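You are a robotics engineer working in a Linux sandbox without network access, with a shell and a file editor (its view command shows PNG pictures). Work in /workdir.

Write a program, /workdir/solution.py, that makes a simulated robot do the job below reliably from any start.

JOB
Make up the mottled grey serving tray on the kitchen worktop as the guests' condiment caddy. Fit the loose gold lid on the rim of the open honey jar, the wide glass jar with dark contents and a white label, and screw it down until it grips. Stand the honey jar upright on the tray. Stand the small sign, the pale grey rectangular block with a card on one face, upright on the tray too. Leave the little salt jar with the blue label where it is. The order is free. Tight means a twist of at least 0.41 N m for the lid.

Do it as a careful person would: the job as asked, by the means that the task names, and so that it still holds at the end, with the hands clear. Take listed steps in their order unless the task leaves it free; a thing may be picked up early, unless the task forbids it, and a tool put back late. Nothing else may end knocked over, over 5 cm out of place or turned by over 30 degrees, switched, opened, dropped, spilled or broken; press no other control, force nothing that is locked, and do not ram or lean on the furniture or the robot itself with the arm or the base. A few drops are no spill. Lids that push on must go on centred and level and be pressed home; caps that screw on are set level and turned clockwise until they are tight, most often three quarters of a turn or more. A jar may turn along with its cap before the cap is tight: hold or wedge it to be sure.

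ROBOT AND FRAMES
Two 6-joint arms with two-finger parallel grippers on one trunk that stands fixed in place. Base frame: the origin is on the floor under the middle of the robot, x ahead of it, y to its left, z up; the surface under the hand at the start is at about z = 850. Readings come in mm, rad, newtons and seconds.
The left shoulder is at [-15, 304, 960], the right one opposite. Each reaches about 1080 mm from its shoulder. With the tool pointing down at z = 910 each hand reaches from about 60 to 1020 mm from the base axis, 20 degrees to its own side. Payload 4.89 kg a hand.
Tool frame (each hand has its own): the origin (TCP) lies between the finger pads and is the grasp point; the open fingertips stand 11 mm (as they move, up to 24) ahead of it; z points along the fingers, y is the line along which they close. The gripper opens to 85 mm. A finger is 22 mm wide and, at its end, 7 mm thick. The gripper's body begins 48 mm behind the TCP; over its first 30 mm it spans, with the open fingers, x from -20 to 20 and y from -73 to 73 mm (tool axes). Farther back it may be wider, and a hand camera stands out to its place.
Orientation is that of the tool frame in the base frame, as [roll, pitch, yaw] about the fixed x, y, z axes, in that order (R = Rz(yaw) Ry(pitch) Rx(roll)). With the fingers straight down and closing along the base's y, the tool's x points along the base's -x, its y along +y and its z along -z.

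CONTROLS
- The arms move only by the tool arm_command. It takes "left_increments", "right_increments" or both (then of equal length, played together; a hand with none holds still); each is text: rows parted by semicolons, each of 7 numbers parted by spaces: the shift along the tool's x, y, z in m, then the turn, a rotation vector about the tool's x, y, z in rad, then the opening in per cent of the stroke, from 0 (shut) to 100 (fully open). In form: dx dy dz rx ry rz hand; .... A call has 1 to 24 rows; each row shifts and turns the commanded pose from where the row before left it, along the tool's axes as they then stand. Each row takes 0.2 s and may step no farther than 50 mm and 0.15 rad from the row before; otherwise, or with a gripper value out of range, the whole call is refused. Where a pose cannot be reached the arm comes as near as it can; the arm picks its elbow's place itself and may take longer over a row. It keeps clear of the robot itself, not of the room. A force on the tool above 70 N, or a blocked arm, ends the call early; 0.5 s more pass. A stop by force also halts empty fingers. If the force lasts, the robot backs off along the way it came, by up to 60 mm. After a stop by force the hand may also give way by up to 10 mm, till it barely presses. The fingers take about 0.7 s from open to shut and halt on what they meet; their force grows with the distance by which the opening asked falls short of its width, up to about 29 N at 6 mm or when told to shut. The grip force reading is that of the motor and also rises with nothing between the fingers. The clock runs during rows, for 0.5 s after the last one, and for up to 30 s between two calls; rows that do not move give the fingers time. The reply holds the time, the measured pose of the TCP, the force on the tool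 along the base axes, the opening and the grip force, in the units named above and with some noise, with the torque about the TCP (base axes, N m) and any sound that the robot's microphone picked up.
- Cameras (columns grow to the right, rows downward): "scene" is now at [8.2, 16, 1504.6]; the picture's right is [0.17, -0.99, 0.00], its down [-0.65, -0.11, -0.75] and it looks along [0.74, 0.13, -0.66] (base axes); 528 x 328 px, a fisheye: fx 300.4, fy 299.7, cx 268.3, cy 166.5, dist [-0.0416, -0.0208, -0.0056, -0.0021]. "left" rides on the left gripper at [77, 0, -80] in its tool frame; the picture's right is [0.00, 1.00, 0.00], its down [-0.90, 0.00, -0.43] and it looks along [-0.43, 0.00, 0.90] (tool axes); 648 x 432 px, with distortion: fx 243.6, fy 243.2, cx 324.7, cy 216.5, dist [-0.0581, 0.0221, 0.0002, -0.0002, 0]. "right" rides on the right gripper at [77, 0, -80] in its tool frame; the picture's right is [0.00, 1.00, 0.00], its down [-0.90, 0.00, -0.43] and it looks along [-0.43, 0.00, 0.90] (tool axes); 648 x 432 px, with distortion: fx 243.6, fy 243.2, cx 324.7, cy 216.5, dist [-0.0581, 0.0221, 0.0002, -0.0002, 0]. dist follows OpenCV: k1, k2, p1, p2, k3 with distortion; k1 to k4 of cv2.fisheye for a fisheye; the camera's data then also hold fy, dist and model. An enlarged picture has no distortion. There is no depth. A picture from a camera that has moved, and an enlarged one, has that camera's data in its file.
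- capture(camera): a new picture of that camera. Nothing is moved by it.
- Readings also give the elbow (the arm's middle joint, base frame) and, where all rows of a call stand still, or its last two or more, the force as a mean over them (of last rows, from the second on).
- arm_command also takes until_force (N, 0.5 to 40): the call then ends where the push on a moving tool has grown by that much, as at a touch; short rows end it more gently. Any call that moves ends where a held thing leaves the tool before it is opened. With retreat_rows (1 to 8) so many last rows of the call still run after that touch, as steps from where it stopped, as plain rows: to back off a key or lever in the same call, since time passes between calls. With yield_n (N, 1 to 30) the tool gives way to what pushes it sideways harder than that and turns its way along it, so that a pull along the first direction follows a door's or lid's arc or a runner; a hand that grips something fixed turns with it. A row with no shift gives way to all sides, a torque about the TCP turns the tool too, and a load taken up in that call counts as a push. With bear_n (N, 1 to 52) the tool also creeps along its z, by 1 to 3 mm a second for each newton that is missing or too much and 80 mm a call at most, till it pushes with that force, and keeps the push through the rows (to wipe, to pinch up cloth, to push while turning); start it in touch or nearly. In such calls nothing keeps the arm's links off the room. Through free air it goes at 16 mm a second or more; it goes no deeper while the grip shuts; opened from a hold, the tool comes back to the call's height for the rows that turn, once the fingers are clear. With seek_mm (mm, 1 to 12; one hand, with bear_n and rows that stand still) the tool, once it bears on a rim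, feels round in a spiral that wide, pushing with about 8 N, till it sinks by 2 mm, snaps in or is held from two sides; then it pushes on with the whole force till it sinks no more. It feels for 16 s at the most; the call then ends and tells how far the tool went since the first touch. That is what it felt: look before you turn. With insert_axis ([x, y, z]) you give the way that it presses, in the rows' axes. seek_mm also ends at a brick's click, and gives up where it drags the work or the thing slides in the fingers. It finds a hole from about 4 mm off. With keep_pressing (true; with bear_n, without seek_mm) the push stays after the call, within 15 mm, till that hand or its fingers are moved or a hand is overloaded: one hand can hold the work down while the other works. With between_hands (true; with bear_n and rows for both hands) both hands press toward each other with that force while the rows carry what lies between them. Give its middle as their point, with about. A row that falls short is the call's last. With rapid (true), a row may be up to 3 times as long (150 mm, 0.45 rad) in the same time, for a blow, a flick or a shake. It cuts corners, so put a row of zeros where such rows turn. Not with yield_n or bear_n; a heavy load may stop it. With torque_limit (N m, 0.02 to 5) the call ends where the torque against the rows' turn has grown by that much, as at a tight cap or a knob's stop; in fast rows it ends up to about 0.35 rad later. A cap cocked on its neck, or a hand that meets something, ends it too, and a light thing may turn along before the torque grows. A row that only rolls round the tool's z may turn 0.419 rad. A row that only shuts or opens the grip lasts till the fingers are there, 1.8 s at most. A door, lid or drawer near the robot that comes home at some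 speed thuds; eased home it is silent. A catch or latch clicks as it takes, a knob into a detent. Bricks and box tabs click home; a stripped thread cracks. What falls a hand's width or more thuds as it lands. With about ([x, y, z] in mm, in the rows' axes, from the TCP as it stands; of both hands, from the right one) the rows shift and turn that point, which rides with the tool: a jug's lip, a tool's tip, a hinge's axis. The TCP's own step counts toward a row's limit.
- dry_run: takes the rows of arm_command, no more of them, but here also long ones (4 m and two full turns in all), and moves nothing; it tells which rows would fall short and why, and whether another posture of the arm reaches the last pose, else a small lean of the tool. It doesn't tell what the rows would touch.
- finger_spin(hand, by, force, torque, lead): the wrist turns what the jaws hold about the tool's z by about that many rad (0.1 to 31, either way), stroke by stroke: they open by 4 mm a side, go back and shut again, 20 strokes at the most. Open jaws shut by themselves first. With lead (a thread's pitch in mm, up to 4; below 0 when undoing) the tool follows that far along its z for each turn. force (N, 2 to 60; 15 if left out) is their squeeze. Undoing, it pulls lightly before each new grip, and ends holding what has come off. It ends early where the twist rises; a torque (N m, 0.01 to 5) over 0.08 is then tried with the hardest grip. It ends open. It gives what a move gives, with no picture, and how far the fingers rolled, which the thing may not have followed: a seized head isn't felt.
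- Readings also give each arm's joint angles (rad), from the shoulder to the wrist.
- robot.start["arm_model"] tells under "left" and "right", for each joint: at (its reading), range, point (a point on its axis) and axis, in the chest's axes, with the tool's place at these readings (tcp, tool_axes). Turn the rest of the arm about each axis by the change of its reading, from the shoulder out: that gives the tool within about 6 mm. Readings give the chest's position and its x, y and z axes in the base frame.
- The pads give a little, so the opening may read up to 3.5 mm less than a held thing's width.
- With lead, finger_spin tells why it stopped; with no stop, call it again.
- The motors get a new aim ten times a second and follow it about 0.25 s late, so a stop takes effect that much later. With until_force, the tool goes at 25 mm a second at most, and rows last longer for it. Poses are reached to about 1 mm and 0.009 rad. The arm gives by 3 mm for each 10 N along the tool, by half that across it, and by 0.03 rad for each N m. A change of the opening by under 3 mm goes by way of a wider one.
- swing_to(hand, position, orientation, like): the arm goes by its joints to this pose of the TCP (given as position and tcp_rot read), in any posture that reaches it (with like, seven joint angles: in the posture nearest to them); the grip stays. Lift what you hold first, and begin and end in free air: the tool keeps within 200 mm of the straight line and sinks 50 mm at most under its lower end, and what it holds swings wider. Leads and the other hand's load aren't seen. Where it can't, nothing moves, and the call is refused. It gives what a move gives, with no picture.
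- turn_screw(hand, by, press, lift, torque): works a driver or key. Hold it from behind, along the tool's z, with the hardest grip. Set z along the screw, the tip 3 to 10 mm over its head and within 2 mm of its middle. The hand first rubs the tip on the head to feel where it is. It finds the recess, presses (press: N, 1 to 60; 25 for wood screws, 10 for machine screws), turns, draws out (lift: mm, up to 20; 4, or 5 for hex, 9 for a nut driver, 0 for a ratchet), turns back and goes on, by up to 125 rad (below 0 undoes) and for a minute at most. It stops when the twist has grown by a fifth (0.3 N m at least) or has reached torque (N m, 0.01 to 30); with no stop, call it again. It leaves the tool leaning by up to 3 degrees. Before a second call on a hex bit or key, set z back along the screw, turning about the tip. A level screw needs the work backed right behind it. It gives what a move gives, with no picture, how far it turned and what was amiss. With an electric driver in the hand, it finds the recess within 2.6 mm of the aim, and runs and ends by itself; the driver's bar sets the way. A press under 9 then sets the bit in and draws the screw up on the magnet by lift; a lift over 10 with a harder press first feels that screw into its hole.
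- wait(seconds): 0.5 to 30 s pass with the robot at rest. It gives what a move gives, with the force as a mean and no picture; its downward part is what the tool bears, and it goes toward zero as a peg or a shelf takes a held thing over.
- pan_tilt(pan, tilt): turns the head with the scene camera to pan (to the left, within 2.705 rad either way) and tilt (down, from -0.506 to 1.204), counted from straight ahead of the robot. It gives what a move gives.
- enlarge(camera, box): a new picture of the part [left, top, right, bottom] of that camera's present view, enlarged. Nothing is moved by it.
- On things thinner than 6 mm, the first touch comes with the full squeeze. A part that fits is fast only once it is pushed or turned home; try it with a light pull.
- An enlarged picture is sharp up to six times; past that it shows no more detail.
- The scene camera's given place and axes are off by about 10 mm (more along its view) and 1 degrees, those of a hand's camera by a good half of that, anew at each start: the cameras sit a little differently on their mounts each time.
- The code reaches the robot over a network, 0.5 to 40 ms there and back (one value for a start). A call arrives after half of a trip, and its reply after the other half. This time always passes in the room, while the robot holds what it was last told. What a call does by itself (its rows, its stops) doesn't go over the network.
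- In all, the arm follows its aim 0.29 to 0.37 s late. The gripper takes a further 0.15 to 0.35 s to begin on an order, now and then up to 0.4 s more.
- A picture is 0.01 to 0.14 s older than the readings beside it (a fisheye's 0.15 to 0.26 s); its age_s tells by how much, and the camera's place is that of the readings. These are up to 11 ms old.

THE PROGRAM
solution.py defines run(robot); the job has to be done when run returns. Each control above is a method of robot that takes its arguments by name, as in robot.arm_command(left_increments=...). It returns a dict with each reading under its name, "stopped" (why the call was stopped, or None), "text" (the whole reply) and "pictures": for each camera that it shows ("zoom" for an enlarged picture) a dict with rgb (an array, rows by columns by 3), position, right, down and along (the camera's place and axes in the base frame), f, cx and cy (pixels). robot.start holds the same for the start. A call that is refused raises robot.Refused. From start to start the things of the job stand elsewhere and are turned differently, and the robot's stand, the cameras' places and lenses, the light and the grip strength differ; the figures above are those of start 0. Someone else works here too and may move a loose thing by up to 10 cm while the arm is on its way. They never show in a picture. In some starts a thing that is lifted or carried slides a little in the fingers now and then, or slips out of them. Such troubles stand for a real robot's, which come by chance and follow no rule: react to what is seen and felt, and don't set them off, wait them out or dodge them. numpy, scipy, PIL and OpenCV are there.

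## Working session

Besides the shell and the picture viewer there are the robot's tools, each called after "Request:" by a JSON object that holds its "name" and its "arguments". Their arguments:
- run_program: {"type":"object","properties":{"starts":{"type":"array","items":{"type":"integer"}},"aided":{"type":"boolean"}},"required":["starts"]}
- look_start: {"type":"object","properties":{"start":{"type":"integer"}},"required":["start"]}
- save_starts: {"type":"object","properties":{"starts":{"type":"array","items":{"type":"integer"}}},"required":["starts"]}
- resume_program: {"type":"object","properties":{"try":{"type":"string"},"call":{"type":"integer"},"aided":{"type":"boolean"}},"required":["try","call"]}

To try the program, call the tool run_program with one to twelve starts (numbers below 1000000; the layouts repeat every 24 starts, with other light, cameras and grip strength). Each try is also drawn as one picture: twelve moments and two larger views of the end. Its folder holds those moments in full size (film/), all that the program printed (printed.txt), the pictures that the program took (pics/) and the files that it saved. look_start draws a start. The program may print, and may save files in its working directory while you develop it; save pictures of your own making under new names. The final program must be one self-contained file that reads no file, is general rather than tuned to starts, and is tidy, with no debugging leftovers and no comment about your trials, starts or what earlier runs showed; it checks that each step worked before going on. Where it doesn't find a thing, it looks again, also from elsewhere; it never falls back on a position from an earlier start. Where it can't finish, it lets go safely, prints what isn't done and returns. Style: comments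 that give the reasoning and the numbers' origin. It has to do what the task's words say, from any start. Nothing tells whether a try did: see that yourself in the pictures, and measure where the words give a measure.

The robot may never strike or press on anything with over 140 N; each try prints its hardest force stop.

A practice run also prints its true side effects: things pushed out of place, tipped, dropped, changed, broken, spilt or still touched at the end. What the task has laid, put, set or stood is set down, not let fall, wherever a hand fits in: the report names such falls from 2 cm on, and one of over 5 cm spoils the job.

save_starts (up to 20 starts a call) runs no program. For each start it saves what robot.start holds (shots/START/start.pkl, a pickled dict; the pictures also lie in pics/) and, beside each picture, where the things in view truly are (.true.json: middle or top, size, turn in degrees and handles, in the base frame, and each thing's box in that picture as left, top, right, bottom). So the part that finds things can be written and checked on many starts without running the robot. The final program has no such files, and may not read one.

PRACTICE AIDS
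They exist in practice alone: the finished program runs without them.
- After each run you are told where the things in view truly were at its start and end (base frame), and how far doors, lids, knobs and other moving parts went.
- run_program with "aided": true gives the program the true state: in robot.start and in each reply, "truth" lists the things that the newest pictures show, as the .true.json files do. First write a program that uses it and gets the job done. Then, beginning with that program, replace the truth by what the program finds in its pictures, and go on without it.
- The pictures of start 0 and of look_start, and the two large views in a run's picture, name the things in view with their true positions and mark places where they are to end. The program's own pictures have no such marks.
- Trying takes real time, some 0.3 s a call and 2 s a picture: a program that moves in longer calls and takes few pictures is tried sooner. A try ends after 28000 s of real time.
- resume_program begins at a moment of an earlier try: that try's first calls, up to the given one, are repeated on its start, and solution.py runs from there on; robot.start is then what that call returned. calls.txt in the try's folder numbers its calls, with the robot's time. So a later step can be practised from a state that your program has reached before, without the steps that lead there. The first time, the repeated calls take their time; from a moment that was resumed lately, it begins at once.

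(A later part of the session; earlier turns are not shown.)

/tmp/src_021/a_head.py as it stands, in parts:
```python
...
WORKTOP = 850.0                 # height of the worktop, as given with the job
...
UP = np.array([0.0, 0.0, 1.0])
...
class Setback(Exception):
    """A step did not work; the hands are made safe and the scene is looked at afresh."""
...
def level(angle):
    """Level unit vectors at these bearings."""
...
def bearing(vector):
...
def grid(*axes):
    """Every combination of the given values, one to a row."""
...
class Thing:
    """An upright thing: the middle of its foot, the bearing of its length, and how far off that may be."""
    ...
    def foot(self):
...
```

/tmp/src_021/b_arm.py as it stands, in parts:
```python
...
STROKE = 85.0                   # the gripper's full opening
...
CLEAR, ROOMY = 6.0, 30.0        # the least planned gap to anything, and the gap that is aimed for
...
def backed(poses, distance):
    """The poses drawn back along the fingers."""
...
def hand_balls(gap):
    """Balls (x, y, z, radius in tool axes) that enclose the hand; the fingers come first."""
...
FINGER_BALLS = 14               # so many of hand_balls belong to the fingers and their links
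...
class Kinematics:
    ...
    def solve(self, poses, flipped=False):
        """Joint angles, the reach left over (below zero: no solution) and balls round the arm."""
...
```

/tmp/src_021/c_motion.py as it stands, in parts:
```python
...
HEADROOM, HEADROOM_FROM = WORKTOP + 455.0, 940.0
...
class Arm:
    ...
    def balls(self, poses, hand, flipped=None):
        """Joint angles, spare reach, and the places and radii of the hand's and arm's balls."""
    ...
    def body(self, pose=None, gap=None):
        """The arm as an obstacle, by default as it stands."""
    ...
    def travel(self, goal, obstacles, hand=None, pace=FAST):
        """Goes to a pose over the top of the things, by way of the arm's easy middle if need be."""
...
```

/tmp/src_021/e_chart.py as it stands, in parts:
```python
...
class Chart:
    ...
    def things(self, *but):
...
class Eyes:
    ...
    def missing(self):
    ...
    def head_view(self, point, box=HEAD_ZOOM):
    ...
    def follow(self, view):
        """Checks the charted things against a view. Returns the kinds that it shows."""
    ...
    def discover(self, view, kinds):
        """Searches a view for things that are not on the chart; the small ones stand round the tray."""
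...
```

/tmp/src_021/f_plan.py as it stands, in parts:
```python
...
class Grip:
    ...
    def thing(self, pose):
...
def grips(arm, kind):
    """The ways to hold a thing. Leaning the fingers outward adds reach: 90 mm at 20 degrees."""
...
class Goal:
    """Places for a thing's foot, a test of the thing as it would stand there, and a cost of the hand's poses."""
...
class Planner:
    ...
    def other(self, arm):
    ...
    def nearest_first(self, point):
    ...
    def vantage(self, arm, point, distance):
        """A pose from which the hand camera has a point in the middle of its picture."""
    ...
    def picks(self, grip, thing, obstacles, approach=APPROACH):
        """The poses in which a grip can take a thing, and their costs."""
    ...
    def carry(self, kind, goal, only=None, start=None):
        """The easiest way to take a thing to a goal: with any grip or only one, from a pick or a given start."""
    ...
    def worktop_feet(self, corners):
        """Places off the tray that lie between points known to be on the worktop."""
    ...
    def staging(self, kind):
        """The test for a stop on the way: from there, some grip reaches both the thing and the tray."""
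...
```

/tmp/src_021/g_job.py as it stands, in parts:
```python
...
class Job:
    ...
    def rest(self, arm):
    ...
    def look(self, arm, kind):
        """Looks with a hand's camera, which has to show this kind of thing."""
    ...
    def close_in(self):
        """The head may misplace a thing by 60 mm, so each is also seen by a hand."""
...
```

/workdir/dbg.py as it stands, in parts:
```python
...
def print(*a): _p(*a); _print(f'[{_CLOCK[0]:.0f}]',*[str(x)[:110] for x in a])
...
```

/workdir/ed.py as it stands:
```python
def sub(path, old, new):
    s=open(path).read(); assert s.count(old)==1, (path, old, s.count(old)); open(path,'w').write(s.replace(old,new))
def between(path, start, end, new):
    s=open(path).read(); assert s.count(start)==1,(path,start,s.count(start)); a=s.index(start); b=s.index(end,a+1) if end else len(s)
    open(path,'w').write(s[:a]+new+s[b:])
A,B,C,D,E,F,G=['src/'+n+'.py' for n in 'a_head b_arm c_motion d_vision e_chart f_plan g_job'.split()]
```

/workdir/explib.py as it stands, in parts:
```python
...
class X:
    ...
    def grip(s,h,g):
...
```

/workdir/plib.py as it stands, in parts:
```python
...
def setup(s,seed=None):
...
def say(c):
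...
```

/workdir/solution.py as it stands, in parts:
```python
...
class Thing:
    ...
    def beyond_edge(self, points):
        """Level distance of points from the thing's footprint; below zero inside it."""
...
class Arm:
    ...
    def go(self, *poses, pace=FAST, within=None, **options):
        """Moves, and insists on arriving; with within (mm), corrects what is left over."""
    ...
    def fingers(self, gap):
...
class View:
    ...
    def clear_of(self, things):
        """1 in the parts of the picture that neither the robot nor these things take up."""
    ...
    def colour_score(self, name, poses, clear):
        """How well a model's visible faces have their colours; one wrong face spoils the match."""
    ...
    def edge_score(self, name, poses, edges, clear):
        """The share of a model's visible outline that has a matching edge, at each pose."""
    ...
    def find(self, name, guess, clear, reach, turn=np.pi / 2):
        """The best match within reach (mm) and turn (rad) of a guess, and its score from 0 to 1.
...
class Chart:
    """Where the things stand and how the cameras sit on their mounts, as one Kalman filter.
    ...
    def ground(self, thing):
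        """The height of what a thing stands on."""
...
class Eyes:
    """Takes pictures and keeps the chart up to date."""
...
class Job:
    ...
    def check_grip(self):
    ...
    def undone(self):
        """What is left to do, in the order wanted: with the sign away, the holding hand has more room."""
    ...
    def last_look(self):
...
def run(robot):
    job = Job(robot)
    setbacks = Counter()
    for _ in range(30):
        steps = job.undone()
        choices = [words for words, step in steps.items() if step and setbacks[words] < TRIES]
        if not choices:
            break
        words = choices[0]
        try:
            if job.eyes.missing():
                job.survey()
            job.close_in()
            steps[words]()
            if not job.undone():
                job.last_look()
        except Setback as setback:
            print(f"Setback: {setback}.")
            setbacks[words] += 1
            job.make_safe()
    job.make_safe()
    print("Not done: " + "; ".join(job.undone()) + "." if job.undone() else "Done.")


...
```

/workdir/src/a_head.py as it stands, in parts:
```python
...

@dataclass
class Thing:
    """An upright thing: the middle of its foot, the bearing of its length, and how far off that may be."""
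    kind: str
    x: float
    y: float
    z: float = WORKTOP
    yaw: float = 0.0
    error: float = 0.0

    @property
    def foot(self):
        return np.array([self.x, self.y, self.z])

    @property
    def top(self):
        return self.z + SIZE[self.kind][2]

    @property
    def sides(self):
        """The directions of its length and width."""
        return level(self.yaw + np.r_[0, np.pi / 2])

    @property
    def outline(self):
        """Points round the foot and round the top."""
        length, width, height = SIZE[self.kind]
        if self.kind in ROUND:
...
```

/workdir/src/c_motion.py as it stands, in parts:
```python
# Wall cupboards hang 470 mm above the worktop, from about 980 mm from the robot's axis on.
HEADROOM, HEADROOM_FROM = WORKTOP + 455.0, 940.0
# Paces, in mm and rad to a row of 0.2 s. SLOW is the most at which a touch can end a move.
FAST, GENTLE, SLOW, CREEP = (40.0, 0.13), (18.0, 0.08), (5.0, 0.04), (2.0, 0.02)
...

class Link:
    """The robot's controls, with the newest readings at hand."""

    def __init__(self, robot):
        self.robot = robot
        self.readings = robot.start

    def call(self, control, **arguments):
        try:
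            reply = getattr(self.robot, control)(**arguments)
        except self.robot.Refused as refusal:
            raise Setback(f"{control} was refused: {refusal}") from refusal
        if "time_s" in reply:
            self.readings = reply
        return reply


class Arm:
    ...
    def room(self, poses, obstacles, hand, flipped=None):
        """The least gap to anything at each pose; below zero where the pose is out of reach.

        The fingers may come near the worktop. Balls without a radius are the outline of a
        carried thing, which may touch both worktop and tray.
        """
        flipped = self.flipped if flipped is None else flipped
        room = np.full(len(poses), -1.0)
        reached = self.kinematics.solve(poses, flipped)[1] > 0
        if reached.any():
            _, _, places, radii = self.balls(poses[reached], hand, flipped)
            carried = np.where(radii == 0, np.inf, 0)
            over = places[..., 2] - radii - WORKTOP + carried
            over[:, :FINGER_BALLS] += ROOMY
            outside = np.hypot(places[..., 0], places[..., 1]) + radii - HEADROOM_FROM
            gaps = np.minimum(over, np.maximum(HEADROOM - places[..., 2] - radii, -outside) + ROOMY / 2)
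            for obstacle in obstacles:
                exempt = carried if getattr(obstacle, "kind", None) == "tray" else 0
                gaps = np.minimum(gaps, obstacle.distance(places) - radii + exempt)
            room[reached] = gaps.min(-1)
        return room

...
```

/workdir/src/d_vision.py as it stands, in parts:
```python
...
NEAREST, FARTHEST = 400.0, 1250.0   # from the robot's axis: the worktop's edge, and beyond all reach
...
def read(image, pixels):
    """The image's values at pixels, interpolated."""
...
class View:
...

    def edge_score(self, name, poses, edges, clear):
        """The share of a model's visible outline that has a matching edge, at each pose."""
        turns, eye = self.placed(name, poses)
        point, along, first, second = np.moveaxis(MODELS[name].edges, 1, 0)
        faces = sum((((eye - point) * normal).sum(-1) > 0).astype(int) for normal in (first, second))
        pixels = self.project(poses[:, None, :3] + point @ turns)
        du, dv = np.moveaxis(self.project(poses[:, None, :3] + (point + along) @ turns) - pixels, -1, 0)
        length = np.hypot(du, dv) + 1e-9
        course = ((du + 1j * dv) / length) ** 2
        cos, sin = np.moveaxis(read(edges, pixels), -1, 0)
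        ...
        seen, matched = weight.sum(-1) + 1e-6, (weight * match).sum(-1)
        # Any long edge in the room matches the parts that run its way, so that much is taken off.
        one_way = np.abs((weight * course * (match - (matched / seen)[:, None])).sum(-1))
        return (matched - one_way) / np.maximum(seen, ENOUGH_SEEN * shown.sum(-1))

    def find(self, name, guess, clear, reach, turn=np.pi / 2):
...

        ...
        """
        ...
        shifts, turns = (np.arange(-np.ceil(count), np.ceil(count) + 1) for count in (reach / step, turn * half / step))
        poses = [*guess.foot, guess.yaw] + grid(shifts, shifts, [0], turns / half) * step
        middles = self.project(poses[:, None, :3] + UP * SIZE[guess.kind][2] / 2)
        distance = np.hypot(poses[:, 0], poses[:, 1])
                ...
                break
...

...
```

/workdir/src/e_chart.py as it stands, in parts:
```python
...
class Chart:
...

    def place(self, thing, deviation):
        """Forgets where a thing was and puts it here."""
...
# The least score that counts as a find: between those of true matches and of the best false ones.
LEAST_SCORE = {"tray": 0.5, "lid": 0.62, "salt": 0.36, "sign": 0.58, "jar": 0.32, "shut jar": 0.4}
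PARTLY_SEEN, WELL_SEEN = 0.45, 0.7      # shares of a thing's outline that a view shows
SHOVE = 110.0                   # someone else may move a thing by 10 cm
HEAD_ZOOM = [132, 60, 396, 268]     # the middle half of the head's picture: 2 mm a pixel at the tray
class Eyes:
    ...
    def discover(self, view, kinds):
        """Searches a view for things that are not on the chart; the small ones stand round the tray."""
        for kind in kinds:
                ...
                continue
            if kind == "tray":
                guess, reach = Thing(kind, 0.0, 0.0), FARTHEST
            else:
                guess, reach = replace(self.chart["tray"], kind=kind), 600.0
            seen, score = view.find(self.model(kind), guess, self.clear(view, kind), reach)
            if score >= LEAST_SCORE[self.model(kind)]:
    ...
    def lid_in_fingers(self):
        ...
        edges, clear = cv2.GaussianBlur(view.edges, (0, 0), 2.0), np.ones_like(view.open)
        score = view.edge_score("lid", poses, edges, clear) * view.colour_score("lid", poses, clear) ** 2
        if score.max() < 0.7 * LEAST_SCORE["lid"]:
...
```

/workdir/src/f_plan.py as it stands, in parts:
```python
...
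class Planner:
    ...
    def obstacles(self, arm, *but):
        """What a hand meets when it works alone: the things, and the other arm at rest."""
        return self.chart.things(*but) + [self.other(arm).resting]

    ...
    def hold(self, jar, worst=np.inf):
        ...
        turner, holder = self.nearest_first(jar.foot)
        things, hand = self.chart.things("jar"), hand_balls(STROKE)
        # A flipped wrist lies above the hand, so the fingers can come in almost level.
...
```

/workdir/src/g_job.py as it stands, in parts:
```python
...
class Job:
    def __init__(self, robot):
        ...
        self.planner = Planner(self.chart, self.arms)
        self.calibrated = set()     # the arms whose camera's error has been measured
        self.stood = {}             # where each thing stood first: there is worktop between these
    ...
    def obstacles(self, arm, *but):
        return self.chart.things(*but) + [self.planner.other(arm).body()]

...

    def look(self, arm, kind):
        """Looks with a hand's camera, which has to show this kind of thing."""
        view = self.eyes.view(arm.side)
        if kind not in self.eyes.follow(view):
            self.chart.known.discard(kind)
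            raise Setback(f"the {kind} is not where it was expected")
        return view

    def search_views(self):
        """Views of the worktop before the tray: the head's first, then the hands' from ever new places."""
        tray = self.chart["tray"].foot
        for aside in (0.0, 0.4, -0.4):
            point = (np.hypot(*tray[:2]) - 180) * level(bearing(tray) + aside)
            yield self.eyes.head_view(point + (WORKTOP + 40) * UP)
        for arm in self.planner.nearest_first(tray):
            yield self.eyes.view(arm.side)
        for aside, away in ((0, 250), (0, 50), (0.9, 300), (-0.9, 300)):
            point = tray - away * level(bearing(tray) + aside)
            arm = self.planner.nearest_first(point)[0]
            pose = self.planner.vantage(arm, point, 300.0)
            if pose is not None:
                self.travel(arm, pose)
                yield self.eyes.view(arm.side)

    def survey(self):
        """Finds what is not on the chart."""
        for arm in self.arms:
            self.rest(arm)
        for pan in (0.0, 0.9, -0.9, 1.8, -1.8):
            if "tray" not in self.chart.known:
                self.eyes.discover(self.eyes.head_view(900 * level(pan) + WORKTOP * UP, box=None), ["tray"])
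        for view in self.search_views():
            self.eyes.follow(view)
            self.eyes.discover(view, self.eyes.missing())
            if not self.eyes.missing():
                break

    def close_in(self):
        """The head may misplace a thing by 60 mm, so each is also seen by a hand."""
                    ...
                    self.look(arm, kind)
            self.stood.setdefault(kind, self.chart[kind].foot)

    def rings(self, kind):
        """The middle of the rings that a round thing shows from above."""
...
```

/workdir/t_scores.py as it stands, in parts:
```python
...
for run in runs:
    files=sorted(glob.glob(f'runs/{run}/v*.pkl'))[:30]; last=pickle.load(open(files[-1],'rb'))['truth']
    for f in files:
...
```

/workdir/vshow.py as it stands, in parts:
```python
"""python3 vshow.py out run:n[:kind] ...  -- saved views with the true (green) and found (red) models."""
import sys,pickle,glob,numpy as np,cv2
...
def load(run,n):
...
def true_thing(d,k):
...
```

View /tmp/a.png

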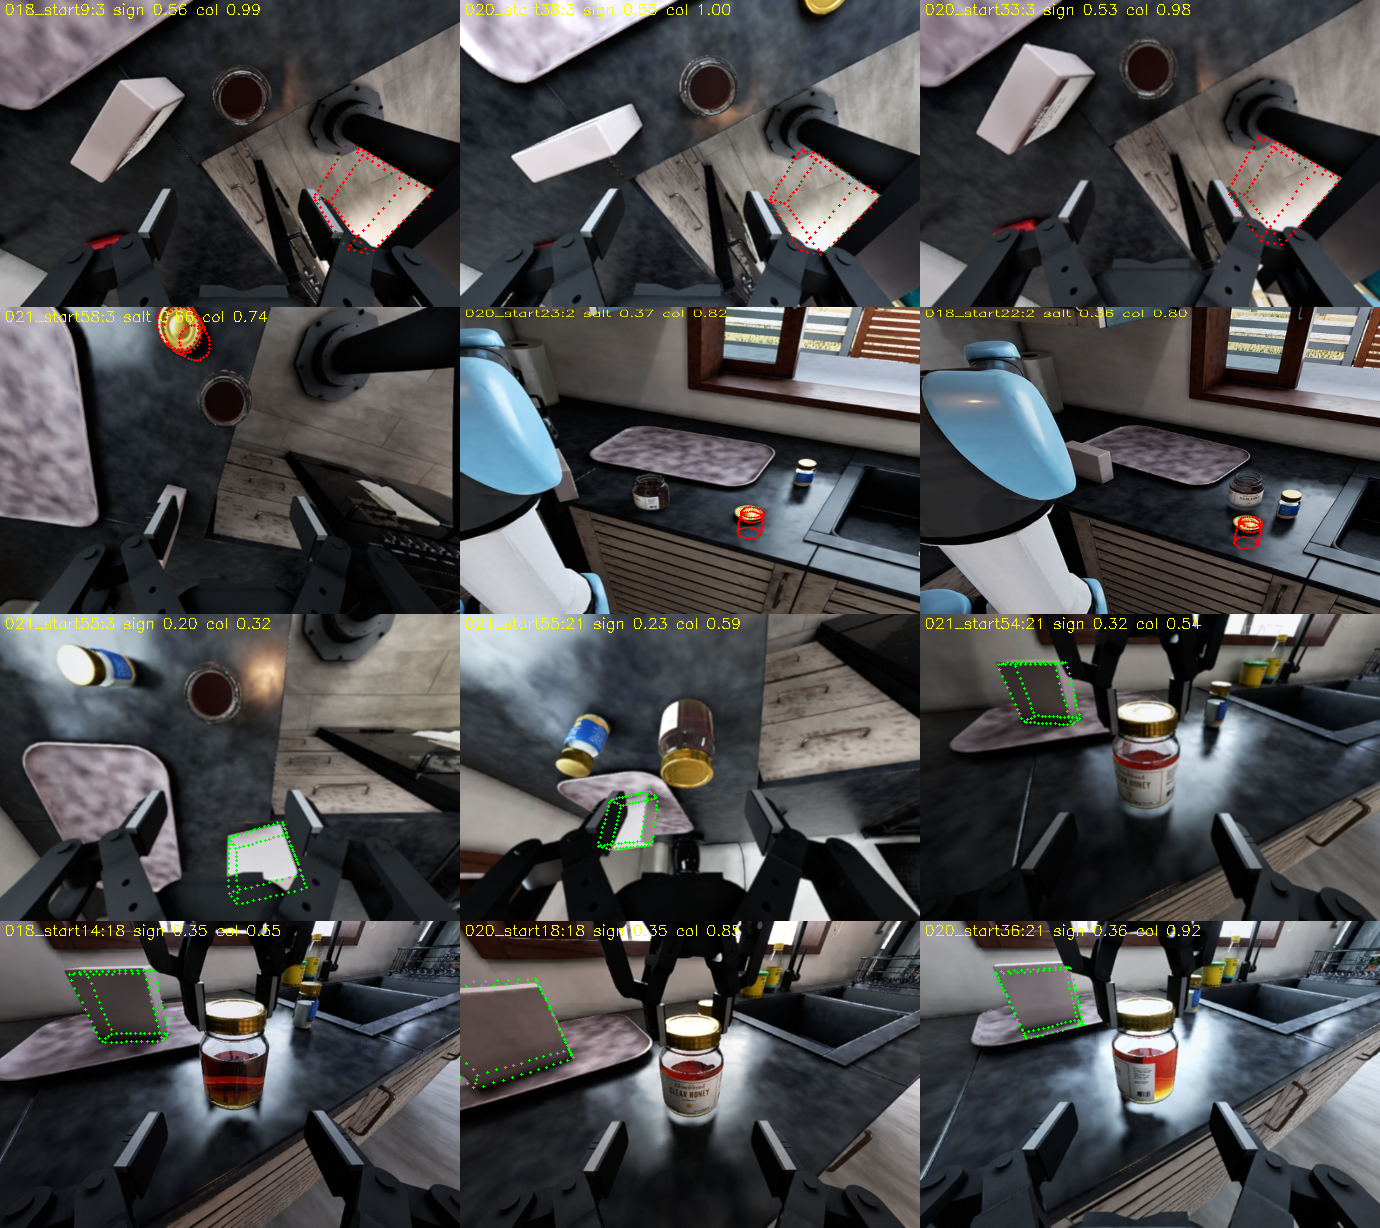

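```bash
cd /workdir && python3 - <<'E'
from ed import *
# --- the space that the arms keep to
between(C,'''# Wall cupboards hang''','''# Paces, in mm''','')
sub(C,'''class Link:
''','''@dataclass
class Kitchen:
    """The surroundings as an obstacle.

    The arms keep to the robot's own space and to the space over the work area. Farther off
    stand the tap and the coffee maker, and wall cupboards hang 470 mm above the worktop.
    """
    middle: np.ndarray      # of the work area

    def distance(self, points):
        own = 860.0 - np.linalg.norm(points[..., :2], axis=-1)
        area = 560.0 - np.linalg.norm((points - self.middle)[..., :2], axis=-1)
        under = np.maximum(WORKTOP + 470.0 - points[..., 2], own + 95.0)
        return np.minimum(np.maximum(own, area), under)


class Link:
''')
sub(C,'''            over = places[..., 2] - radii - WORKTOP + carried
            over[:, :FINGER_BALLS] += ROOMY
            outside = np.hypot(places[..., 0], places[..., 1]) + radii - HEADROOM_FROM
            gaps = np.minimum(over, np.maximum(HEADROOM - places[..., 2] - radii, -outside) + ROOMY / 2)
''','''            gaps = places[..., 2] - radii - WORKTOP + carried
            gaps[:, :FINGER_BALLS] += ROOMY
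''')
sub(E,'''    def place(self, thing, deviation):''','''    @property
    def middle(self):
        """The middle of the work area, which is the tray and the worktop before it."""
        tray = self["tray"].foot if "tray" in self.known else WORKTOP * UP
        return tray - 180 * level(bearing(tray))

    def obstacles(self, *but):
        return self.things(*but) + [Kitchen(self.middle)]

    def place(self, thing, deviation):''')
sub(F,'return self.chart.things(*but) + [self.other(arm).resting]','return self.chart.obstacles(*but) + [self.other(arm).resting]')
sub(F,'things, hand = self.chart.things("jar"), hand_balls(STROKE)','things, hand = self.chart.obstacles("jar"), hand_balls(STROKE)')
sub(G,'return self.chart.things(*but) + [self.planner.other(arm).body()]','return self.chart.obstacles(*but) + [self.planner.other(arm).body()]')
# --- searching
sub(E,'LEAST_SCORE = {"tray": 0.5, "lid": 0.62, "salt": 0.36, "sign": 0.58, "jar": 0.32, "shut jar": 0.4}','LEAST_SCORE = {"tray": 0.48, "lid": 0.6, "salt": 0.3, "sign": 0.55, "jar": 0.34, "shut jar": 0.34}')
sub(E,'''SHOVE = 110.0  ''','''AREA = 480.0                    # from the work area's middle: 380 mm to the farthest things, and a shove
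SHOVE = 110.0  ''')
sub(E,'''        """Searches a view for things that are not on the chart; the small ones stand round the tray."""''','''        """Searches a view for things that are not on the chart."""''')
sub(E,'''            if kind == "tray":
                guess, reach = Thing(kind, 0.0, 0.0), FARTHEST
            else:
                guess, reach = replace(self.chart["tray"], kind=kind), 600.0
''','''            guess = Thing(kind, *self.chart.middle)
            reach = FARTHEST if kind == "tray" else AREA
''')
sub(D,'''        poses = [*guess.foot, guess.yaw] + grid(shifts, shifts, [0], turns / half) * step
''','''        offsets = grid(shifts, shifts, [0], turns / half) * step
        poses = [*guess.foot, guess.yaw] + offsets[np.hypot(offsets[:, 0], offsets[:, 1]) < reach + step / 2]
''')
between(G,'''    def look(self, arm, kind):''','''    def close_in(self):''','''    def look(self, arm, kind):
        """Looks with a hand's camera at a thing. Where that is dazzled, the head has to show it."""
        view = self.eyes.view(arm.side)
        if not (kind in self.eyes.follow(view) or kind in self.eyes.seen_close
                and kind in self.eyes.follow(self.eyes.head_view(self.chart[kind].foot))):
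            self.chart.known.discard(kind)
            raise Setback(f"the {kind} is not where it was expected")
        return view

    def hand_view(self, point):
        """The nearer hand's view of a point, or from where it is if it has no way to a better one."""
        arm = self.planner.nearest_first(point)[0]
        pose = self.planner.vantage(arm, point, 300.0)
        if pose is not None:
            self.travel(arm, pose)
        return self.eyes.view(arm.side)

    def survey(self):
        """Finds what is not on the chart, first with the head and then with the hands."""
        for arm in self.arms:
            self.rest(arm)
        for pan in (0.0, 0.9, -0.9, 1.8, -1.8):
            if "tray" not in self.chart.known:
                self.eyes.discover(self.eyes.head_view(900 * level(pan) + WORKTOP * UP, box=None), ["tray"])
        middle, ahead = self.chart.middle, bearing(self.chart["tray"].foot)
        views = [partial(self.eyes.head_view, np.hypot(*middle[:2]) * level(ahead + aside) + (WORKTOP + 40) * UP)
                 for aside in (0.0, 0.4, -0.4)]
        views += [partial(self.hand_view, middle + away * level(ahead + aside))
                  for aside, away in ((0, -70), (0, 130), (1.5, 230), (-1.5, 230))]
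        for _ in views:
            if self.eyes.missing():
                view = views[self.searches % len(views)]()
                self.searches += 1
                self.eyes.follow(view)
                self.eyes.discover(view, self.eyes.missing())

''')
sub(G,'''            self.stood.setdefault(kind, self.chart[kind].foot)
''','''            self.stood.setdefault(kind, self.chart[kind].foot)
        self.searches = 0
''')
sub(G,'''        self.calibrated = set() ''','''        self.searches = 0           # views since the finds last proved right: a false one is not repeated
        self.calibrated = set() ''')
E
sed -n 1,40p plib.py
```

```text
import time,pickle,sys
exec(''.join(open(f'src/{n}.py').read() for n in ('a_head','b_arm','c_motion','d_vision','e_chart','f_plan')))
np.set_printoptions(precision=2,suppress=True,linewidth=200)
import layouts
SALT={13:(720,313),16:(766,180),21:(720,211),23:(778,180)}
def setup(s,seed=None):
    start,th=layouts.layout(Thing,s)
    if s in SALT: th['salt']=Thing('salt',*SALT[s])
    if seed is not None:
        rng=np.random.default_rng([s,seed]); d=rng.uniform(-50,50,2)
        for t in th.values(): t.x+=d[0]; t.y+=d[1]
        for _ in range(100):
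            k=rng.choice(['jar','sign','lid']); n=replace(th[k]); a=rng.uniform(0,6.28); r=rng.uniform(30,100); n.x+=r*np.cos(a); n.y+=r*np.sin(a)
            if all(o.beyond_edge(n.outline).min()>10 for o in th.values() if o.kind!=k): th[k]=n; break
    class R: pass
    R.start=dict(start); link=Link(R); arms=[Arm(link,x) for x in ('left','right')]
    for a in arms:
        link.readings[a.side+'_position']=a.rest[:3]; link.readings[a.side+'_tcp_rot']=Rotation.from_matrix(tool_axes(a.rest)).as_euler('xyz')
    chart=Chart()
    for t in th.values(): chart.place(t,2.0)
    return chart,arms,Planner(chart,arms)
def say(c):
    t=c.grip.thing(c.down)
    return f"{c.grip.arm.side[0]} t{np.degrees(c.grip.tilt):.0f} a{c.grip.ahead:.0f} w{len(c.way)} turn{np.degrees(c.way[-1][3]-c.way[0][3]):.0f}"
def simulate(s,seed=None):
    chart,arms,P=setup(s,seed); corners=[t.foot for t in chart.things()]; log=[]; t0=time.time()
    def do(kind,goal,tag):
        c=P.carry(kind,goal); old=chart[kind]; t=c.grip.thing(c.down); chart.place(t,2.0)
        log.append(f"{tag}[{say(c)} "+(f"m{P.margin(t.outline):.0f}]" if t.z>851 else f"({old.x:.0f},{old.y:.0f})->({t.x:.0f},{t.y:.0f})]"))
    def to_tray(kind,later):
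        try: do(kind,P.on_tray(kind,later),kind)
        except NoPlan:
            do(kind,Goal(P.worktop_feet(corners),P.staging(kind)),'STAGE-'+kind); do(kind,P.on_tray(kind,later),kind)
    def close():
        arm=P.nearest_first(chart['jar'].foot)[0]
        if P.seat(arm,chart['jar']) is None:
            do('jar',Goal(P.worktop_feet(corners),lambda j:P.seat(P.nearest_first(j.foot)[0],j) is not None and P.hold(j,1.0)),'OPEN-MOVE')
        g=grips(arm,'lid')[0]
        poses,costs=P.picks(g,chart['lid'],P.obstacles(arm,'lid'),LID_APPROACH)
        if not np.isfinite(costs).any(): log.append('NO LID PICK')
```

```bash
cd /workdir && python3 - <<'E'
from ed import *
sub(E,'''        tray = self["tray"].foot if "tray" in self.known else WORKTOP * UP
        return tray - 180 * level(bearing(tray))
''','''        if "tray" not in self.known:
            return WORKTOP * UP
        return self["tray"].foot - 180 * level(bearing(self["tray"].foot))
''')
sub(G,'''                view = views[self.searches % len(views)]()
                self.searches += 1
''','''                self.searches += 1
                view = views[(self.searches - 1) % len(views)]()
''')
sub(G,'''"""The nearer hand's view of a point, or from where it is if it has no way to a better one."""''','''"""The nearer hand's view of a point."""''')
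E
sed -n 40,80p plib.py; export OMP_NUM_THREADS=1; (python3 plib.py - 0 12 > /tmp/p0.txt & python3 plib.py - 12 24 > /tmp/p1.txt; wait); cat /tmp/p0.txt /tmp/p1.txt | cut -c1-260
```

```text
        if not np.isfinite(costs).any(): log.append('NO LID PICK')
        else:
            pick=poses[np.argmin(costs+0.3*np.abs(arm.roll(poses)+RUN_DOWN/2))]; jar=chart['jar']; lid=chart['lid']
            chart.known.discard('lid'); goal=P.beside(arm,jar,corners)
            try:
                c=P.carry('lid',goal,g,pick); above=shifted(P.seat(arm,jar),22*UP); e=c.way[-1]
                ok=arm.passes([e,raised(e,above[2]),above],P.obstacles(arm),g.laden(),flipped=False)
                log.append(f"lid[n{len(goal.feet)} w{len(c.way)} d{np.linalg.norm((lid.foot-jar.foot)):.0f}->{np.linalg.norm((e[:2]-jar.foot[:2])):.0f} z{e[2]-871:.0f} turn{np.degrees(wrap(above[3]-e[3])):.0f}{'' if ok else ' NO RISE'}]")
            except NoPlan: log.append(f'NO BESIDE n{len(goal.feet)}')
        chart.known.discard('lid')
        h=P.hold(chart['jar'])
        if not h:
            do('jar',Goal(P.worktop_feet(corners),lambda j:P.hold(j,1.0)),'MOVE'); h=P.hold(chart['jar'])
        c=[w for w in (0.2,0.4,0.6,0.8,1.0,1.5,2,9) if P.hold(chart['jar'],w)][0]
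        log.append(f"hold[{h.holder.side[0]} h{np.degrees(h.pose[3]):.0f} t{np.degrees(h.pose[4]):.0f} z{h.pose[2]-850:.0f} c{c}]")
    for name,f in (('sign',lambda:to_tray('sign','jar')),('close',close),('jar',lambda:to_tray('jar',None))):
        try: f()
        except NoPlan as e: log.append(f'FAIL {name}')
    return f"{s:2d} "+' '.join(log)+f" {time.time()-t0:.0f}s"
if __name__=='__main__':
    seed=None if sys.argv[1]=='-' else int(sys.argv[1])
    for s in range(int(sys.argv[2]),int(sys.argv[3])): print(simulate(s,seed),flush=True)
 0 FAIL sign lid[n26 w5 d154->110 z28 turn14] hold[l h-75 t78 z40 c0.2] jar[r t-28 a0 w4 turn0 m46] 3s
 1 sign[r t-28 a0 w4 turn-18 m47] lid[n30 w3 d99->105 z12 turn-0] hold[l h-60 t78 z50 c0.4] jar[r t-15 a0 w4 turn-15 m41] 5s
 2 sign[r t40 a0 w4 turn-28 m53] lid[n33 w2 d254->118 z12 turn-3] hold[l h-53 t78 z40 c0.8] jar[r t-28 a0 w5 turn0 m40] 3s
 3 sign[r t-40 a0 w4 turn-24 m47] OPEN-MOVE[r t-15 a0 w2 turn0 (890,-155)->(861,-152)] lid[n40 w2 d233->108 z12 turn-1] hold[l h-53 t78 z50 c1.0] jar[r t-28 a0 w5 turn0 m61] 4s
 4 sign[r t40 a0 w4 turn-5 m52] lid[n22 w2 d199->117 z12 turn16] hold[l h-53 t78 z50 c0.2] jar[r t-28 a0 w4 turn-15 m45] 3s
 5 STAGE-sign[l t-15 a0 w2 turn46 (871,24)->(855,-5)] sign[r t-28 a0 w4 turn30 m46] lid[n27 w4 d127->102 z12 turn12] hold[l h-83 t78 z40 c0.2] jar[r t-28 a0 w5 turn0 m40] 5s
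 6 sign[r t-52 a20 w4 turn-3 m49] lid[n21 w2 d261->91 z12 turn50] hold[l h-45 t78 z50 c0.6] jar[r t-28 a0 w4 turn-15 m61] 3s
 7 sign[r t-52 a0 w4 turn14 m49] lid[n29 w4 d142->105 z12 turn-2] hold[l h-83 t78 z40 c0.2] jar[r t-28 a0 w4 turn0 m41] 3s
 8 sign[r t-28 a0 w4 turn-17 m54] lid[n20 w3 d144->115 z12 turn15] hold[l h-75 t78 z40 c0.2] jar[r t-15 a0 w4 turn-30 m46] 6s
 9 sign[r t-28 a0 w4 turn-30 m49] lid[n23 w2 d269->117 z12 turn36] hold[l h-60 t78 z40 c0.2] jar[r t-40 a0 w6 turn-15 m41] 4s
10 sign[r t-28 a0 w4 turn-28 m46] lid[n14 w2 d109->120 z12 turn15] hold[l h-83 t78 z40 c0.2] jar[r t-15 a0 w4 turn-15 m46] 7s
11 sign[r t-40 a0 w2 turn-9 m48] lid[n16 w2 d219->118 z12 turn19] hold[l h-68 t78 z40 c0.2] jar[r t-28 a0 w4 turn-30 m41] 4s
12 sign[r t-40 a0 w2 turn-18 m52] lid[n18 w2 d195->112 z12 turn14] hold[l h-68 t78 z40 c0.2] jar[r t-28 a0 w4 turn-15 m46] 4s
13 sign[l t-28 a0 w4 turn21 m49] lid[n31 w2 d171->114 z12 turn17] hold[r h75 t78 z50 c0.2] jar[l t-28 a0 w5 turn15 m45] 8s
14 sign[r t-28 a0 w4 turn-5 m52] lid[n22 w4 d184->81 z12 turn-11] hold[l h-68 t78 z40 c0.2] jar[r t-15 a0 w4 turn-15 m40] 5s
15 sign[r t-52 a0 w4 turn11 m47] lid[n22 w3 d143->118 z12 turn1] hold[l h-83 t78 z40 c0.2] jar[r t-28 a0 w4 turn0 m41] 3s
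16 sign[l t-28 a0 w4 turn-14 m52] lid[n39 w2 d210->113 z12 turn31] MOVE[l t0 a0 w2 turn0 (694,412)->(680,390)] hold[r h60 t78 z40 c1.0] jar[l t-15 a0 w4 turn0 m45] 9s
17 sign[r t-40 a0 w4 turn-3 m57] lid[n20 w2 d200->96 z12 turn30] hold[l h-68 t78 z40 c0.2] jar[r t-28 a0 w5 turn-15 m41] 4s
18 sign[r t-40 a0 w4 turn-18 m48] lid[n29 w3 d140->117 z12 turn-4] hold[l h-75 t78 z40 c0.2] jar[r t-28 a0 w4 turn0 m41] 4s
19 sign[r t-40 a0 w4 turn-9 m53] lid[n19 w2 d170->118 z12 turn17] hold[l h-75 t78 z40 c0.2] jar[r t-28 a0 w4 turn-15 m40] 4s
20 FAIL sign lid[n25 w2 d194->120 z12 turn18] hold[l h-75 t78 z40 c0.2] jar[r t-28 a0 w4 turn-15 m45] 5s
21 sign[l t-28 a0 w4 turn-1 m47] lid[n24 w2 d131->96 z12 turn13] hold[r h82 t78 z40 c0.2] jar[l t-15 a0 w4 turn0 m40] 8s
22 sign[l t-15 a0 w4 turn-9 m50] lid[n22 w3 d106->107 z12 turn79] MOVE[l t0 a0 w2 turn0 (686,276)->(620,300)] hold[r h45 t78 z40 c1.0] jar[l t-28 a0 w5 turn30 m45] 10s
23 sign[l t-15 a0 w4 turn-21 m47] lid[n23 w2 d197->97 z12 turn36] hold[r h82 t78 z50 c0.2] jar[l t0 a0 w4 turn-15 m45] 9s
```

```bash
cd /workdir && cat > /tmp/d.py <<'E'
exec(open('plib.py').read().split("if __name__")[0])
for s in (0,20):
    chart,arms,P=setup(s); corners=[t.foot for t in chart.things()]
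    orig=Kitchen.distance
    Kitchen.distance=lambda self,p: np.maximum(WORKTOP+470-p[...,2],955-np.linalg.norm(p[...,:2],axis=-1))
    c=P.carry('sign',Goal(P.worktop_feet(corners),P.staging('sign'))); print(say(c),c.pick,chart.middle)
    Kitchen.distance=orig
    for pose in (c.pick,backed(c.pick,105),c.down):
        _,_,pl,r=c.grip.arm.balls(pose,hand_balls(85),False); d=Kitchen(chart.middle).distance(pl)-r; k=d.argmin(); print(d[k],k,len(r),pl[k],r[k],np.hypot(*pl[k,:2]),np.linalg.norm((pl[k]-chart.middle)[:2]))
E
python3 /tmp/d.py
```

```text
l t-40 a0 w2 turn-12 [903.    -2.   955.61   1.78  -0.7 ] [ 875.85 -183.99  850.  ]
9.824886777406448 35 43 [ 798.19  297.97 1111.73] 62.0 851.9917338110429 488.17511322259355
-52.55425791079119 35 43 [ 771.5   358.1  1197.63] 62.0 850.5542579107912 552.0438444502648
50.3312963367469 38 43 [ 729.38  253.83 1130.23] 48.0 772.283354643593 461.6687036632531
l t-40 a0 w2 turn-12 [887.    56.   955.61   1.78  -0.7 ] [ 818.72 -247.85  850.  ]
-49.21281581814753 35 43 [ 771.13  350.9  1116.47] 62.0 847.2128158181476 600.6383715270166
-51.64073824081083 35 43 [ 744.37  409.65 1203.06] 62.0 849.6407382408107 661.6829631934606
-37.700591555916844 35 43 [ 778.58  303.67 1127.71] 62.0 835.700591555917 552.9775600525428
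```

```bash
cd /workdir && python3 - <<'E'
from ed import *
between(C,'''@dataclass
class Kitchen:''','''class Link:
''','''@dataclass
class Kitchen:
    """The surroundings as an obstacle.

    Wall cupboards hang 470 mm above the worktop, from 955 mm from the robot's axis on. The
    tap and its bottles stand from 860 mm on, half a metre to the right of the work area.
    """
    middle: np.ndarray      # of the work area

    def distance(self, points):
        out = np.linalg.norm(points[..., :2], axis=-1)
        leftward = points @ level(bearing(self.middle) + np.pi / 2)
        return np.minimum(np.maximum(955 - out, WORKTOP + 470 - points[..., 2]),
                          np.maximum(860 - out, leftward + 500))


''')
E
export OMP_NUM_THREADS=1; (python3 plib.py - 0 12 > /tmp/p0.txt & python3 plib.py - 12 24 > /tmp/p1.txt; wait); cat /tmp/p0.txt /tmp/p1.txt | grep -c -E "FAIL|NO "; cat /tmp/p0.txt /tmp/p1.txt | grep -E "FAIL|NO |STAGE"| cut -c1-260
for seed in 1 2 3; do (python3 plib.py $seed 0 12 > /tmp/p0.txt & python3 plib.py $seed 12 24 > /tmp/p1.txt; wait); echo seed $seed; cat /tmp/p0.txt /tmp/p1.txt | grep -E "FAIL|NO "| cut -c1-260; done
```

```text
0
 0 STAGE-sign[l t-40 a0 w2 turn-12 (903,-2)->(855,-71)] sign[r t-40 a0 w4 turn-30 m48] lid[n26 w5 d154->110 z28 turn14] hold[l h-83 t78 z40 c0.2] jar[r t-28 a0 w5 turn0 m41] 6s
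 5 STAGE-sign[l t-28 a0 w2 turn-14 (871,24)->(825,-35)] sign[r t-28 a0 w4 turn-90 m46] lid[n27 w4 d127->102 z12 turn12] hold[l h-83 t78 z40 c0.2] jar[r t-28 a0 w5 turn0 m40] 6s
20 STAGE-sign[l t-40 a0 w2 turn-12 (887,56)->(855,0)] sign[r t-40 a0 w4 turn-30 m52] lid[n25 w2 d194->120 z12 turn18] hold[l h-75 t78 z40 c0.2] jar[r t-28 a0 w4 turn-15 m45] 8s
seed 1
seed 2
 6 FAIL sign OPEN-MOVE[r t-15 a0 w2 turn0 (883,-109)->(862,-140)] lid[n23 w2 d244->90 z12 turn45] hold[l h-53 t78 z50 c1.0] jar[r t-28 a0 w4 turn-15 m46] 4s
seed 3
```

```bash
cd /workdir && grep -H "TRUTH moved" runs/021*/log.txt | cut -c1-190; cat > /tmp/d.py <<'E'
exec(open('plib.py').read().split("if __name__")[0])
chart,arms,P=setup(6,2); print([(t.kind,t.foot[:2].round(),round(np.degrees(t.yaw))) for t in chart.things()])
for arm in arms:
    for g in grips(arm,'sign'):
        poses,c=P.picks(g,chart['sign'],P.obstacles(arm,'sign')); print(arm.side,round(np.degrees(g.tilt)),g.ahead,c,arm.kinematics.solve(poses)[1],arm.kinematics.solve(backed(poses,105))[1])
E
python3 /tmp/d.py
```

```text
[('tray', array([1118., -270.]), -47), ('lid', array([ 712., -332.]), -45), ('salt', array([ 828., -350.]), -45), ('sign', array([1030.,    6.]), -12), ('jar', array([ 883., -109.]), -137)]
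left 0 0.0 [inf inf] [-1. -1.] [-1. -1.]
left 15 0.0 [inf inf] [-1. -1.] [-1. -1.]
left -15 0.0 [inf inf] [-1. -1.] [-1. -1.]
left 28 0.0 [inf inf] [-1. -1.] [-1. -1.]
left 28 -20.0 [inf inf] [-1. -1.] [-1. -1.]
left -28 0.0 [inf inf] [-1. -1.] [-1. -1.]
left -28 20.0 [inf inf] [-1. -1.] [-1.   -9.02]
left 40 0.0 [inf inf] [-1. -1.] [-1. -1.]
left 40 -20.0 [inf inf] [-1. -1.] [-1. -1.]
left -40 0.0 [inf inf] [-1. -1.] [-1.   32.49]
left -40 20.0 [inf inf] [-1.    2.77] [-1.   51.47]
left 52 0.0 [inf inf] [-1. -1.] [-1. -1.]
left 52 -20.0 [inf inf] [-1. -1.] [-1. -1.]
left -52 0.0 [inf 0.4] [-1.    7.99] [-1.   79.64]
left -52 20.0 [ inf 0.01] [-1.   27.59] [-1.   98.89]
right 0 0.0 [inf inf] [-1. -1.] [-1. -1.]
right 15 0.0 [inf inf] [-1. -1.] [-1. -1.]
right -15 0.0 [inf inf] [-1. -1.] [-1. -1.]
right 28 0.0 [inf inf] [-1. -1.] [-1. -1.]
right 28 -20.0 [inf inf] [-1. -1.] [-1. -1.]
right -28 0.0 [inf inf] [-1. -1.] [-1. -1.]
right -28 20.0 [inf inf] [-1. -1.] [-1. -1.]
right 40 0.0 [inf inf] [-1. -1.] [-1. -1.]
right 40 -20.0 [inf inf] [-1. -1.] [ 0.07 -1.  ]
right -40 0.0 [inf inf] [-1. -1.] [-1. -1.]
right -40 20.0 [inf inf] [-1. -1.] [-1.    0.07]
right 52 0.0 [inf inf] [-1. -1.] [22.17 -1.  ]
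right 52 -20.0 [inf inf] [-1. -1.] [36.07 -1.  ]
right -52 0.0 [inf inf] [-1. -1.] [-1.   22.17]
right -52 20.0 [inf inf] [-1. -1.] [-1.   36.07]
```

```bash
cd /workdir && python3 - <<'E'
from ed import *
sub(G,'''            if not job.undone():
                job.last_look()
''','''            if len(job.undone()) < len(steps):
                setbacks.clear()    # with one more thing out of the way, what has failed may work
            if not job.undone():
                job.last_look()
''')
sub(G,'for _ in range(30):','for _ in range(40):')
E
cat > emu.py <<'E'

# ======================= practice: faked mishaps (never part of the final file)
import os as _os, re as _re
_EMU={'kind':None,'left':0}
_fol=Eyes.follow
def _f2(self,view):
    r=_fol(self,view)
    if _EMU['kind']=='move' and view.camera!='scene' and _NV[0]>5 and _EMU['left']>0 and _RNG.random()<0.2:
        ks=[k for k in r if k!='salt' and (k in('tray',) or self.chart.ground(self.chart[k])==WORKTOP)]
        ks=[k for k in ks if k!='tray' or all(self.chart.ground(t)==WORKTOP for t in self.chart.things())]
        if ks and not any(a.flipped for a in self.arms):
            k=ks[_RNG.integers(len(ks))]; th=self.chart[k]
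            for _ in range(50):
                d=_RNG.uniform(25,100)*level(_RNG.uniform(0,6.28)); n=replace(th,x=th.x+d[0],y=th.y+d[1])
                if all(o.beyond_edge(n.outline).min()>10 for o in self.chart.things(k)):
                    self.chart.state[Chart.THINGS[k]]+=[d[0],d[1],0]; _EMU['left']-=1; print('EMU moved',k,(-d[:2]).round()); break
    return r
Eyes.follow=_f2
_lif2=Eyes.lid_in_fingers
def _l2(self):
    r=_lif2(self); arm=self.grip.arm
    if _EMU['left']>0 and _EMU['kind'] in('onjar','high','fall'):
        _EMU['left']=0; print('EMU',_EMU['kind'])
        if _EMU['kind']=='high': return 24.0
        if _EMU['kind']=='fall': arm.go(np.r_[_LINK[0].job.refuge[:2],arm.pose[2:]])
        arm.fingers(72); arm.fingers(0); _LINK[0].job.check_grip()
    return r
Eyes.lid_in_fingers=_l2
_so=Job.screw_on
def _s2(self,arm,seat):
    global THREAD_SINK
    THREAD_SINK=1.5
    if _EMU['left']>0 and _EMU['kind']=='screw': _EMU['left']=0; THREAD_SINK=9; print('EMU screw')
    return _so(self,arm,seat)
Job.screw_on=_s2
_run2=run
def run(robot):
    global _RNG
    _RNG=np.random.default_rng(int(robot.start['pictures']['scene']['rgb'].sum()))
    _EMU.update(kind=str(_RNG.choice(EMU_KINDS)),left=3); _print('EMU kind',_EMU['kind'],_os.getcwd()[-30:])
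    _run2(robot)
E
cat > build.sh <<'E'
#!/bin/bash
cd /workdir; cat src/[a-g]_*.py > solution.py
[ -n "$1" ] && cat dbg.py >> solution.py
[ "$1" = emu ] && cat emu.py >> solution.py && echo "EMU_KINDS='$2'.split(',')" >> solution.py
python3 -c "import ast;ast.parse(open('solution.py').read())" && wc -l solution.py
E
cat > /tmp/z.py <<'E'
exec(open('vshow.py').read().split("if __name__")[0])
S=[];F=[];L=[]
for run in sorted(r.split('/')[1] for r in glob.glob('runs/02[01]_*')):
    d,v=load(run,1); f,s=v.find('tray',Thing('tray',0,0),v.open,FARTHEST); S.append((round(s,2),int(np.linalg.norm(f.foot-true_thing(d,'tray').foot))))
    f,s=v.find('tray',Thing('tray',0,0),v.clear_of([replace(f,x=f.x+a,y=f.y+b) for a in(-40,40) for b in (-40,40)]),FARTHEST); F.append(round(s,2))
    for p in sorted(glob.glob(f'runs/{run}/v*.pkl')):
        d=pickle.load(open(p,'rb'))
        if d['held'] and d['held']['kind']=='lid' and d['camera']!='scene':
            d,v=load(run,int(p[-7:-4])); rises=np.arange(-12.,44); poses=[*Thing(**d['held']).foot,0]+np.outer(rises,[*UP,0])
            edges,clear=cv2.GaussianBlur(v.edges,(0,0),2.0),np.ones_like(v.open)
            sc=v.edge_score('lid',poses,edges,clear)*v.colour_score('lid',poses,clear)**2
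            L.append((round(sc.max(),2),int(rises[sc.argmax()]),round(d['truth']['lid']['centre'][2]-7-d['held']['z'])))
print(sorted(S)); print(sorted(F)); print(sorted(L))
E
python3 /tmp/z.py | sed 's/np.float64//g'; ./build.sh emu move,move,move,onjar,high,fall,screw
```

```text
[(0.54, 4), (0.62, 11), (0.64, 41), (0.65, 28), (0.67, 38), (0.69, 45), (0.7, 25), (0.76, 24), (0.79, 14), (0.79, 24), (0.81, 12), (0.81, 49), (0.83, 24), (0.84, 4), (0.84, 13), (0.84, 17), (0.84, 33), (0.87, 5), (0.89, 38), (0.92, 26), (0.92, 43), (0.94, 28), (0.95, 24), (0.96, 14)]
[0.0, 0.07, 0.11, 0.12, 0.12, 0.14, 0.14, 0.15, 0.15, 0.15, 0.15, 0.15, 0.16, 0.16, 0.17, 0.17, 0.17, 0.18, 0.19, 0.19, 0.19, 0.19, 0.21, 0.21]
[((0.54), 2, 0), ((0.54), 8, 7), ((0.55), -6, 0), ((0.55), 0, 0), ((0.56), -1, 0), ((0.56), 1, 0), ((0.57), -2, 0), ((0.57), 2, 1), ((0.59), 0, 0), ((0.59), 2, 0), ((0.59), 5, 4), ((0.6), -4, 0), ((0.6), -4, 0), ((0.6), 2, 0), ((0.6), 2, 0), ((0.61), 2, 0), ((0.62), 5, 7), ((0.63), -4, 1), ((0.63), 1, 0), ((0.63), 1, 1), ((0.63), 2, 0), ((0.65), 1, 0), ((0.68), -1, 0)]
1897 solution.py
```

```bash
cd /workdir && python3 - <<'E'
from ed import *
sub(D,'''    def edge_score(self, name, poses, edges, clear):
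        """The share of a model's visible outline that has a matching edge, at each pose."""''','''    def edge_score(self, name, poses, edges, clear, wary=True):
        """The share of a model's visible outline that has a matching edge, at each pose.

        Any long edge in the room matches the parts that run its way; if wary, that much is taken off.
        """''')
sub(D,'''        # Any long edge in the room matches the parts that run its way, so that much is taken off.
''','')
sub(D,'return (matched - one_way) /','return (matched - wary * one_way) /')
sub(E,'view.edge_score("lid", poses, edges, clear) *','view.edge_score("lid", poses, edges, clear, wary=False) *')
sub(E,'"tray": 0.48','"tray": 0.42')
E
sed -i "s/sc=v.edge_score('lid',poses,edges,clear)/sc=v.edge_score('lid',poses,edges,clear,False)/" /tmp/z.py; python3 /tmp/z.py | sed 's/np.float64//g' | tail -1; ./build.sh emu move,move,move,onjar,high,fall,screw
```

```text
[((0.62), 1, 0), ((0.63), 2, 0), ((0.63), 5, 4), ((0.63), 9, 7), ((0.64), -1, 0), ((0.64), 0, 0), ((0.65), 0, 0), ((0.65), 1, 0), ((0.65), 2, 0), ((0.66), 1, 0), ((0.66), 2, 1), ((0.67), 0, 0), ((0.67), 2, 0), ((0.67), 8, 7), ((0.68), -1, 1), ((0.69), 1, 0), ((0.69), 2, 0), ((0.7), 1, 0), ((0.7), 2, 0), ((0.7), 2, 0), ((0.71), 1, 0), ((0.71), 1, 1), ((0.74), 0, 0)]
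1899 solution.py
```

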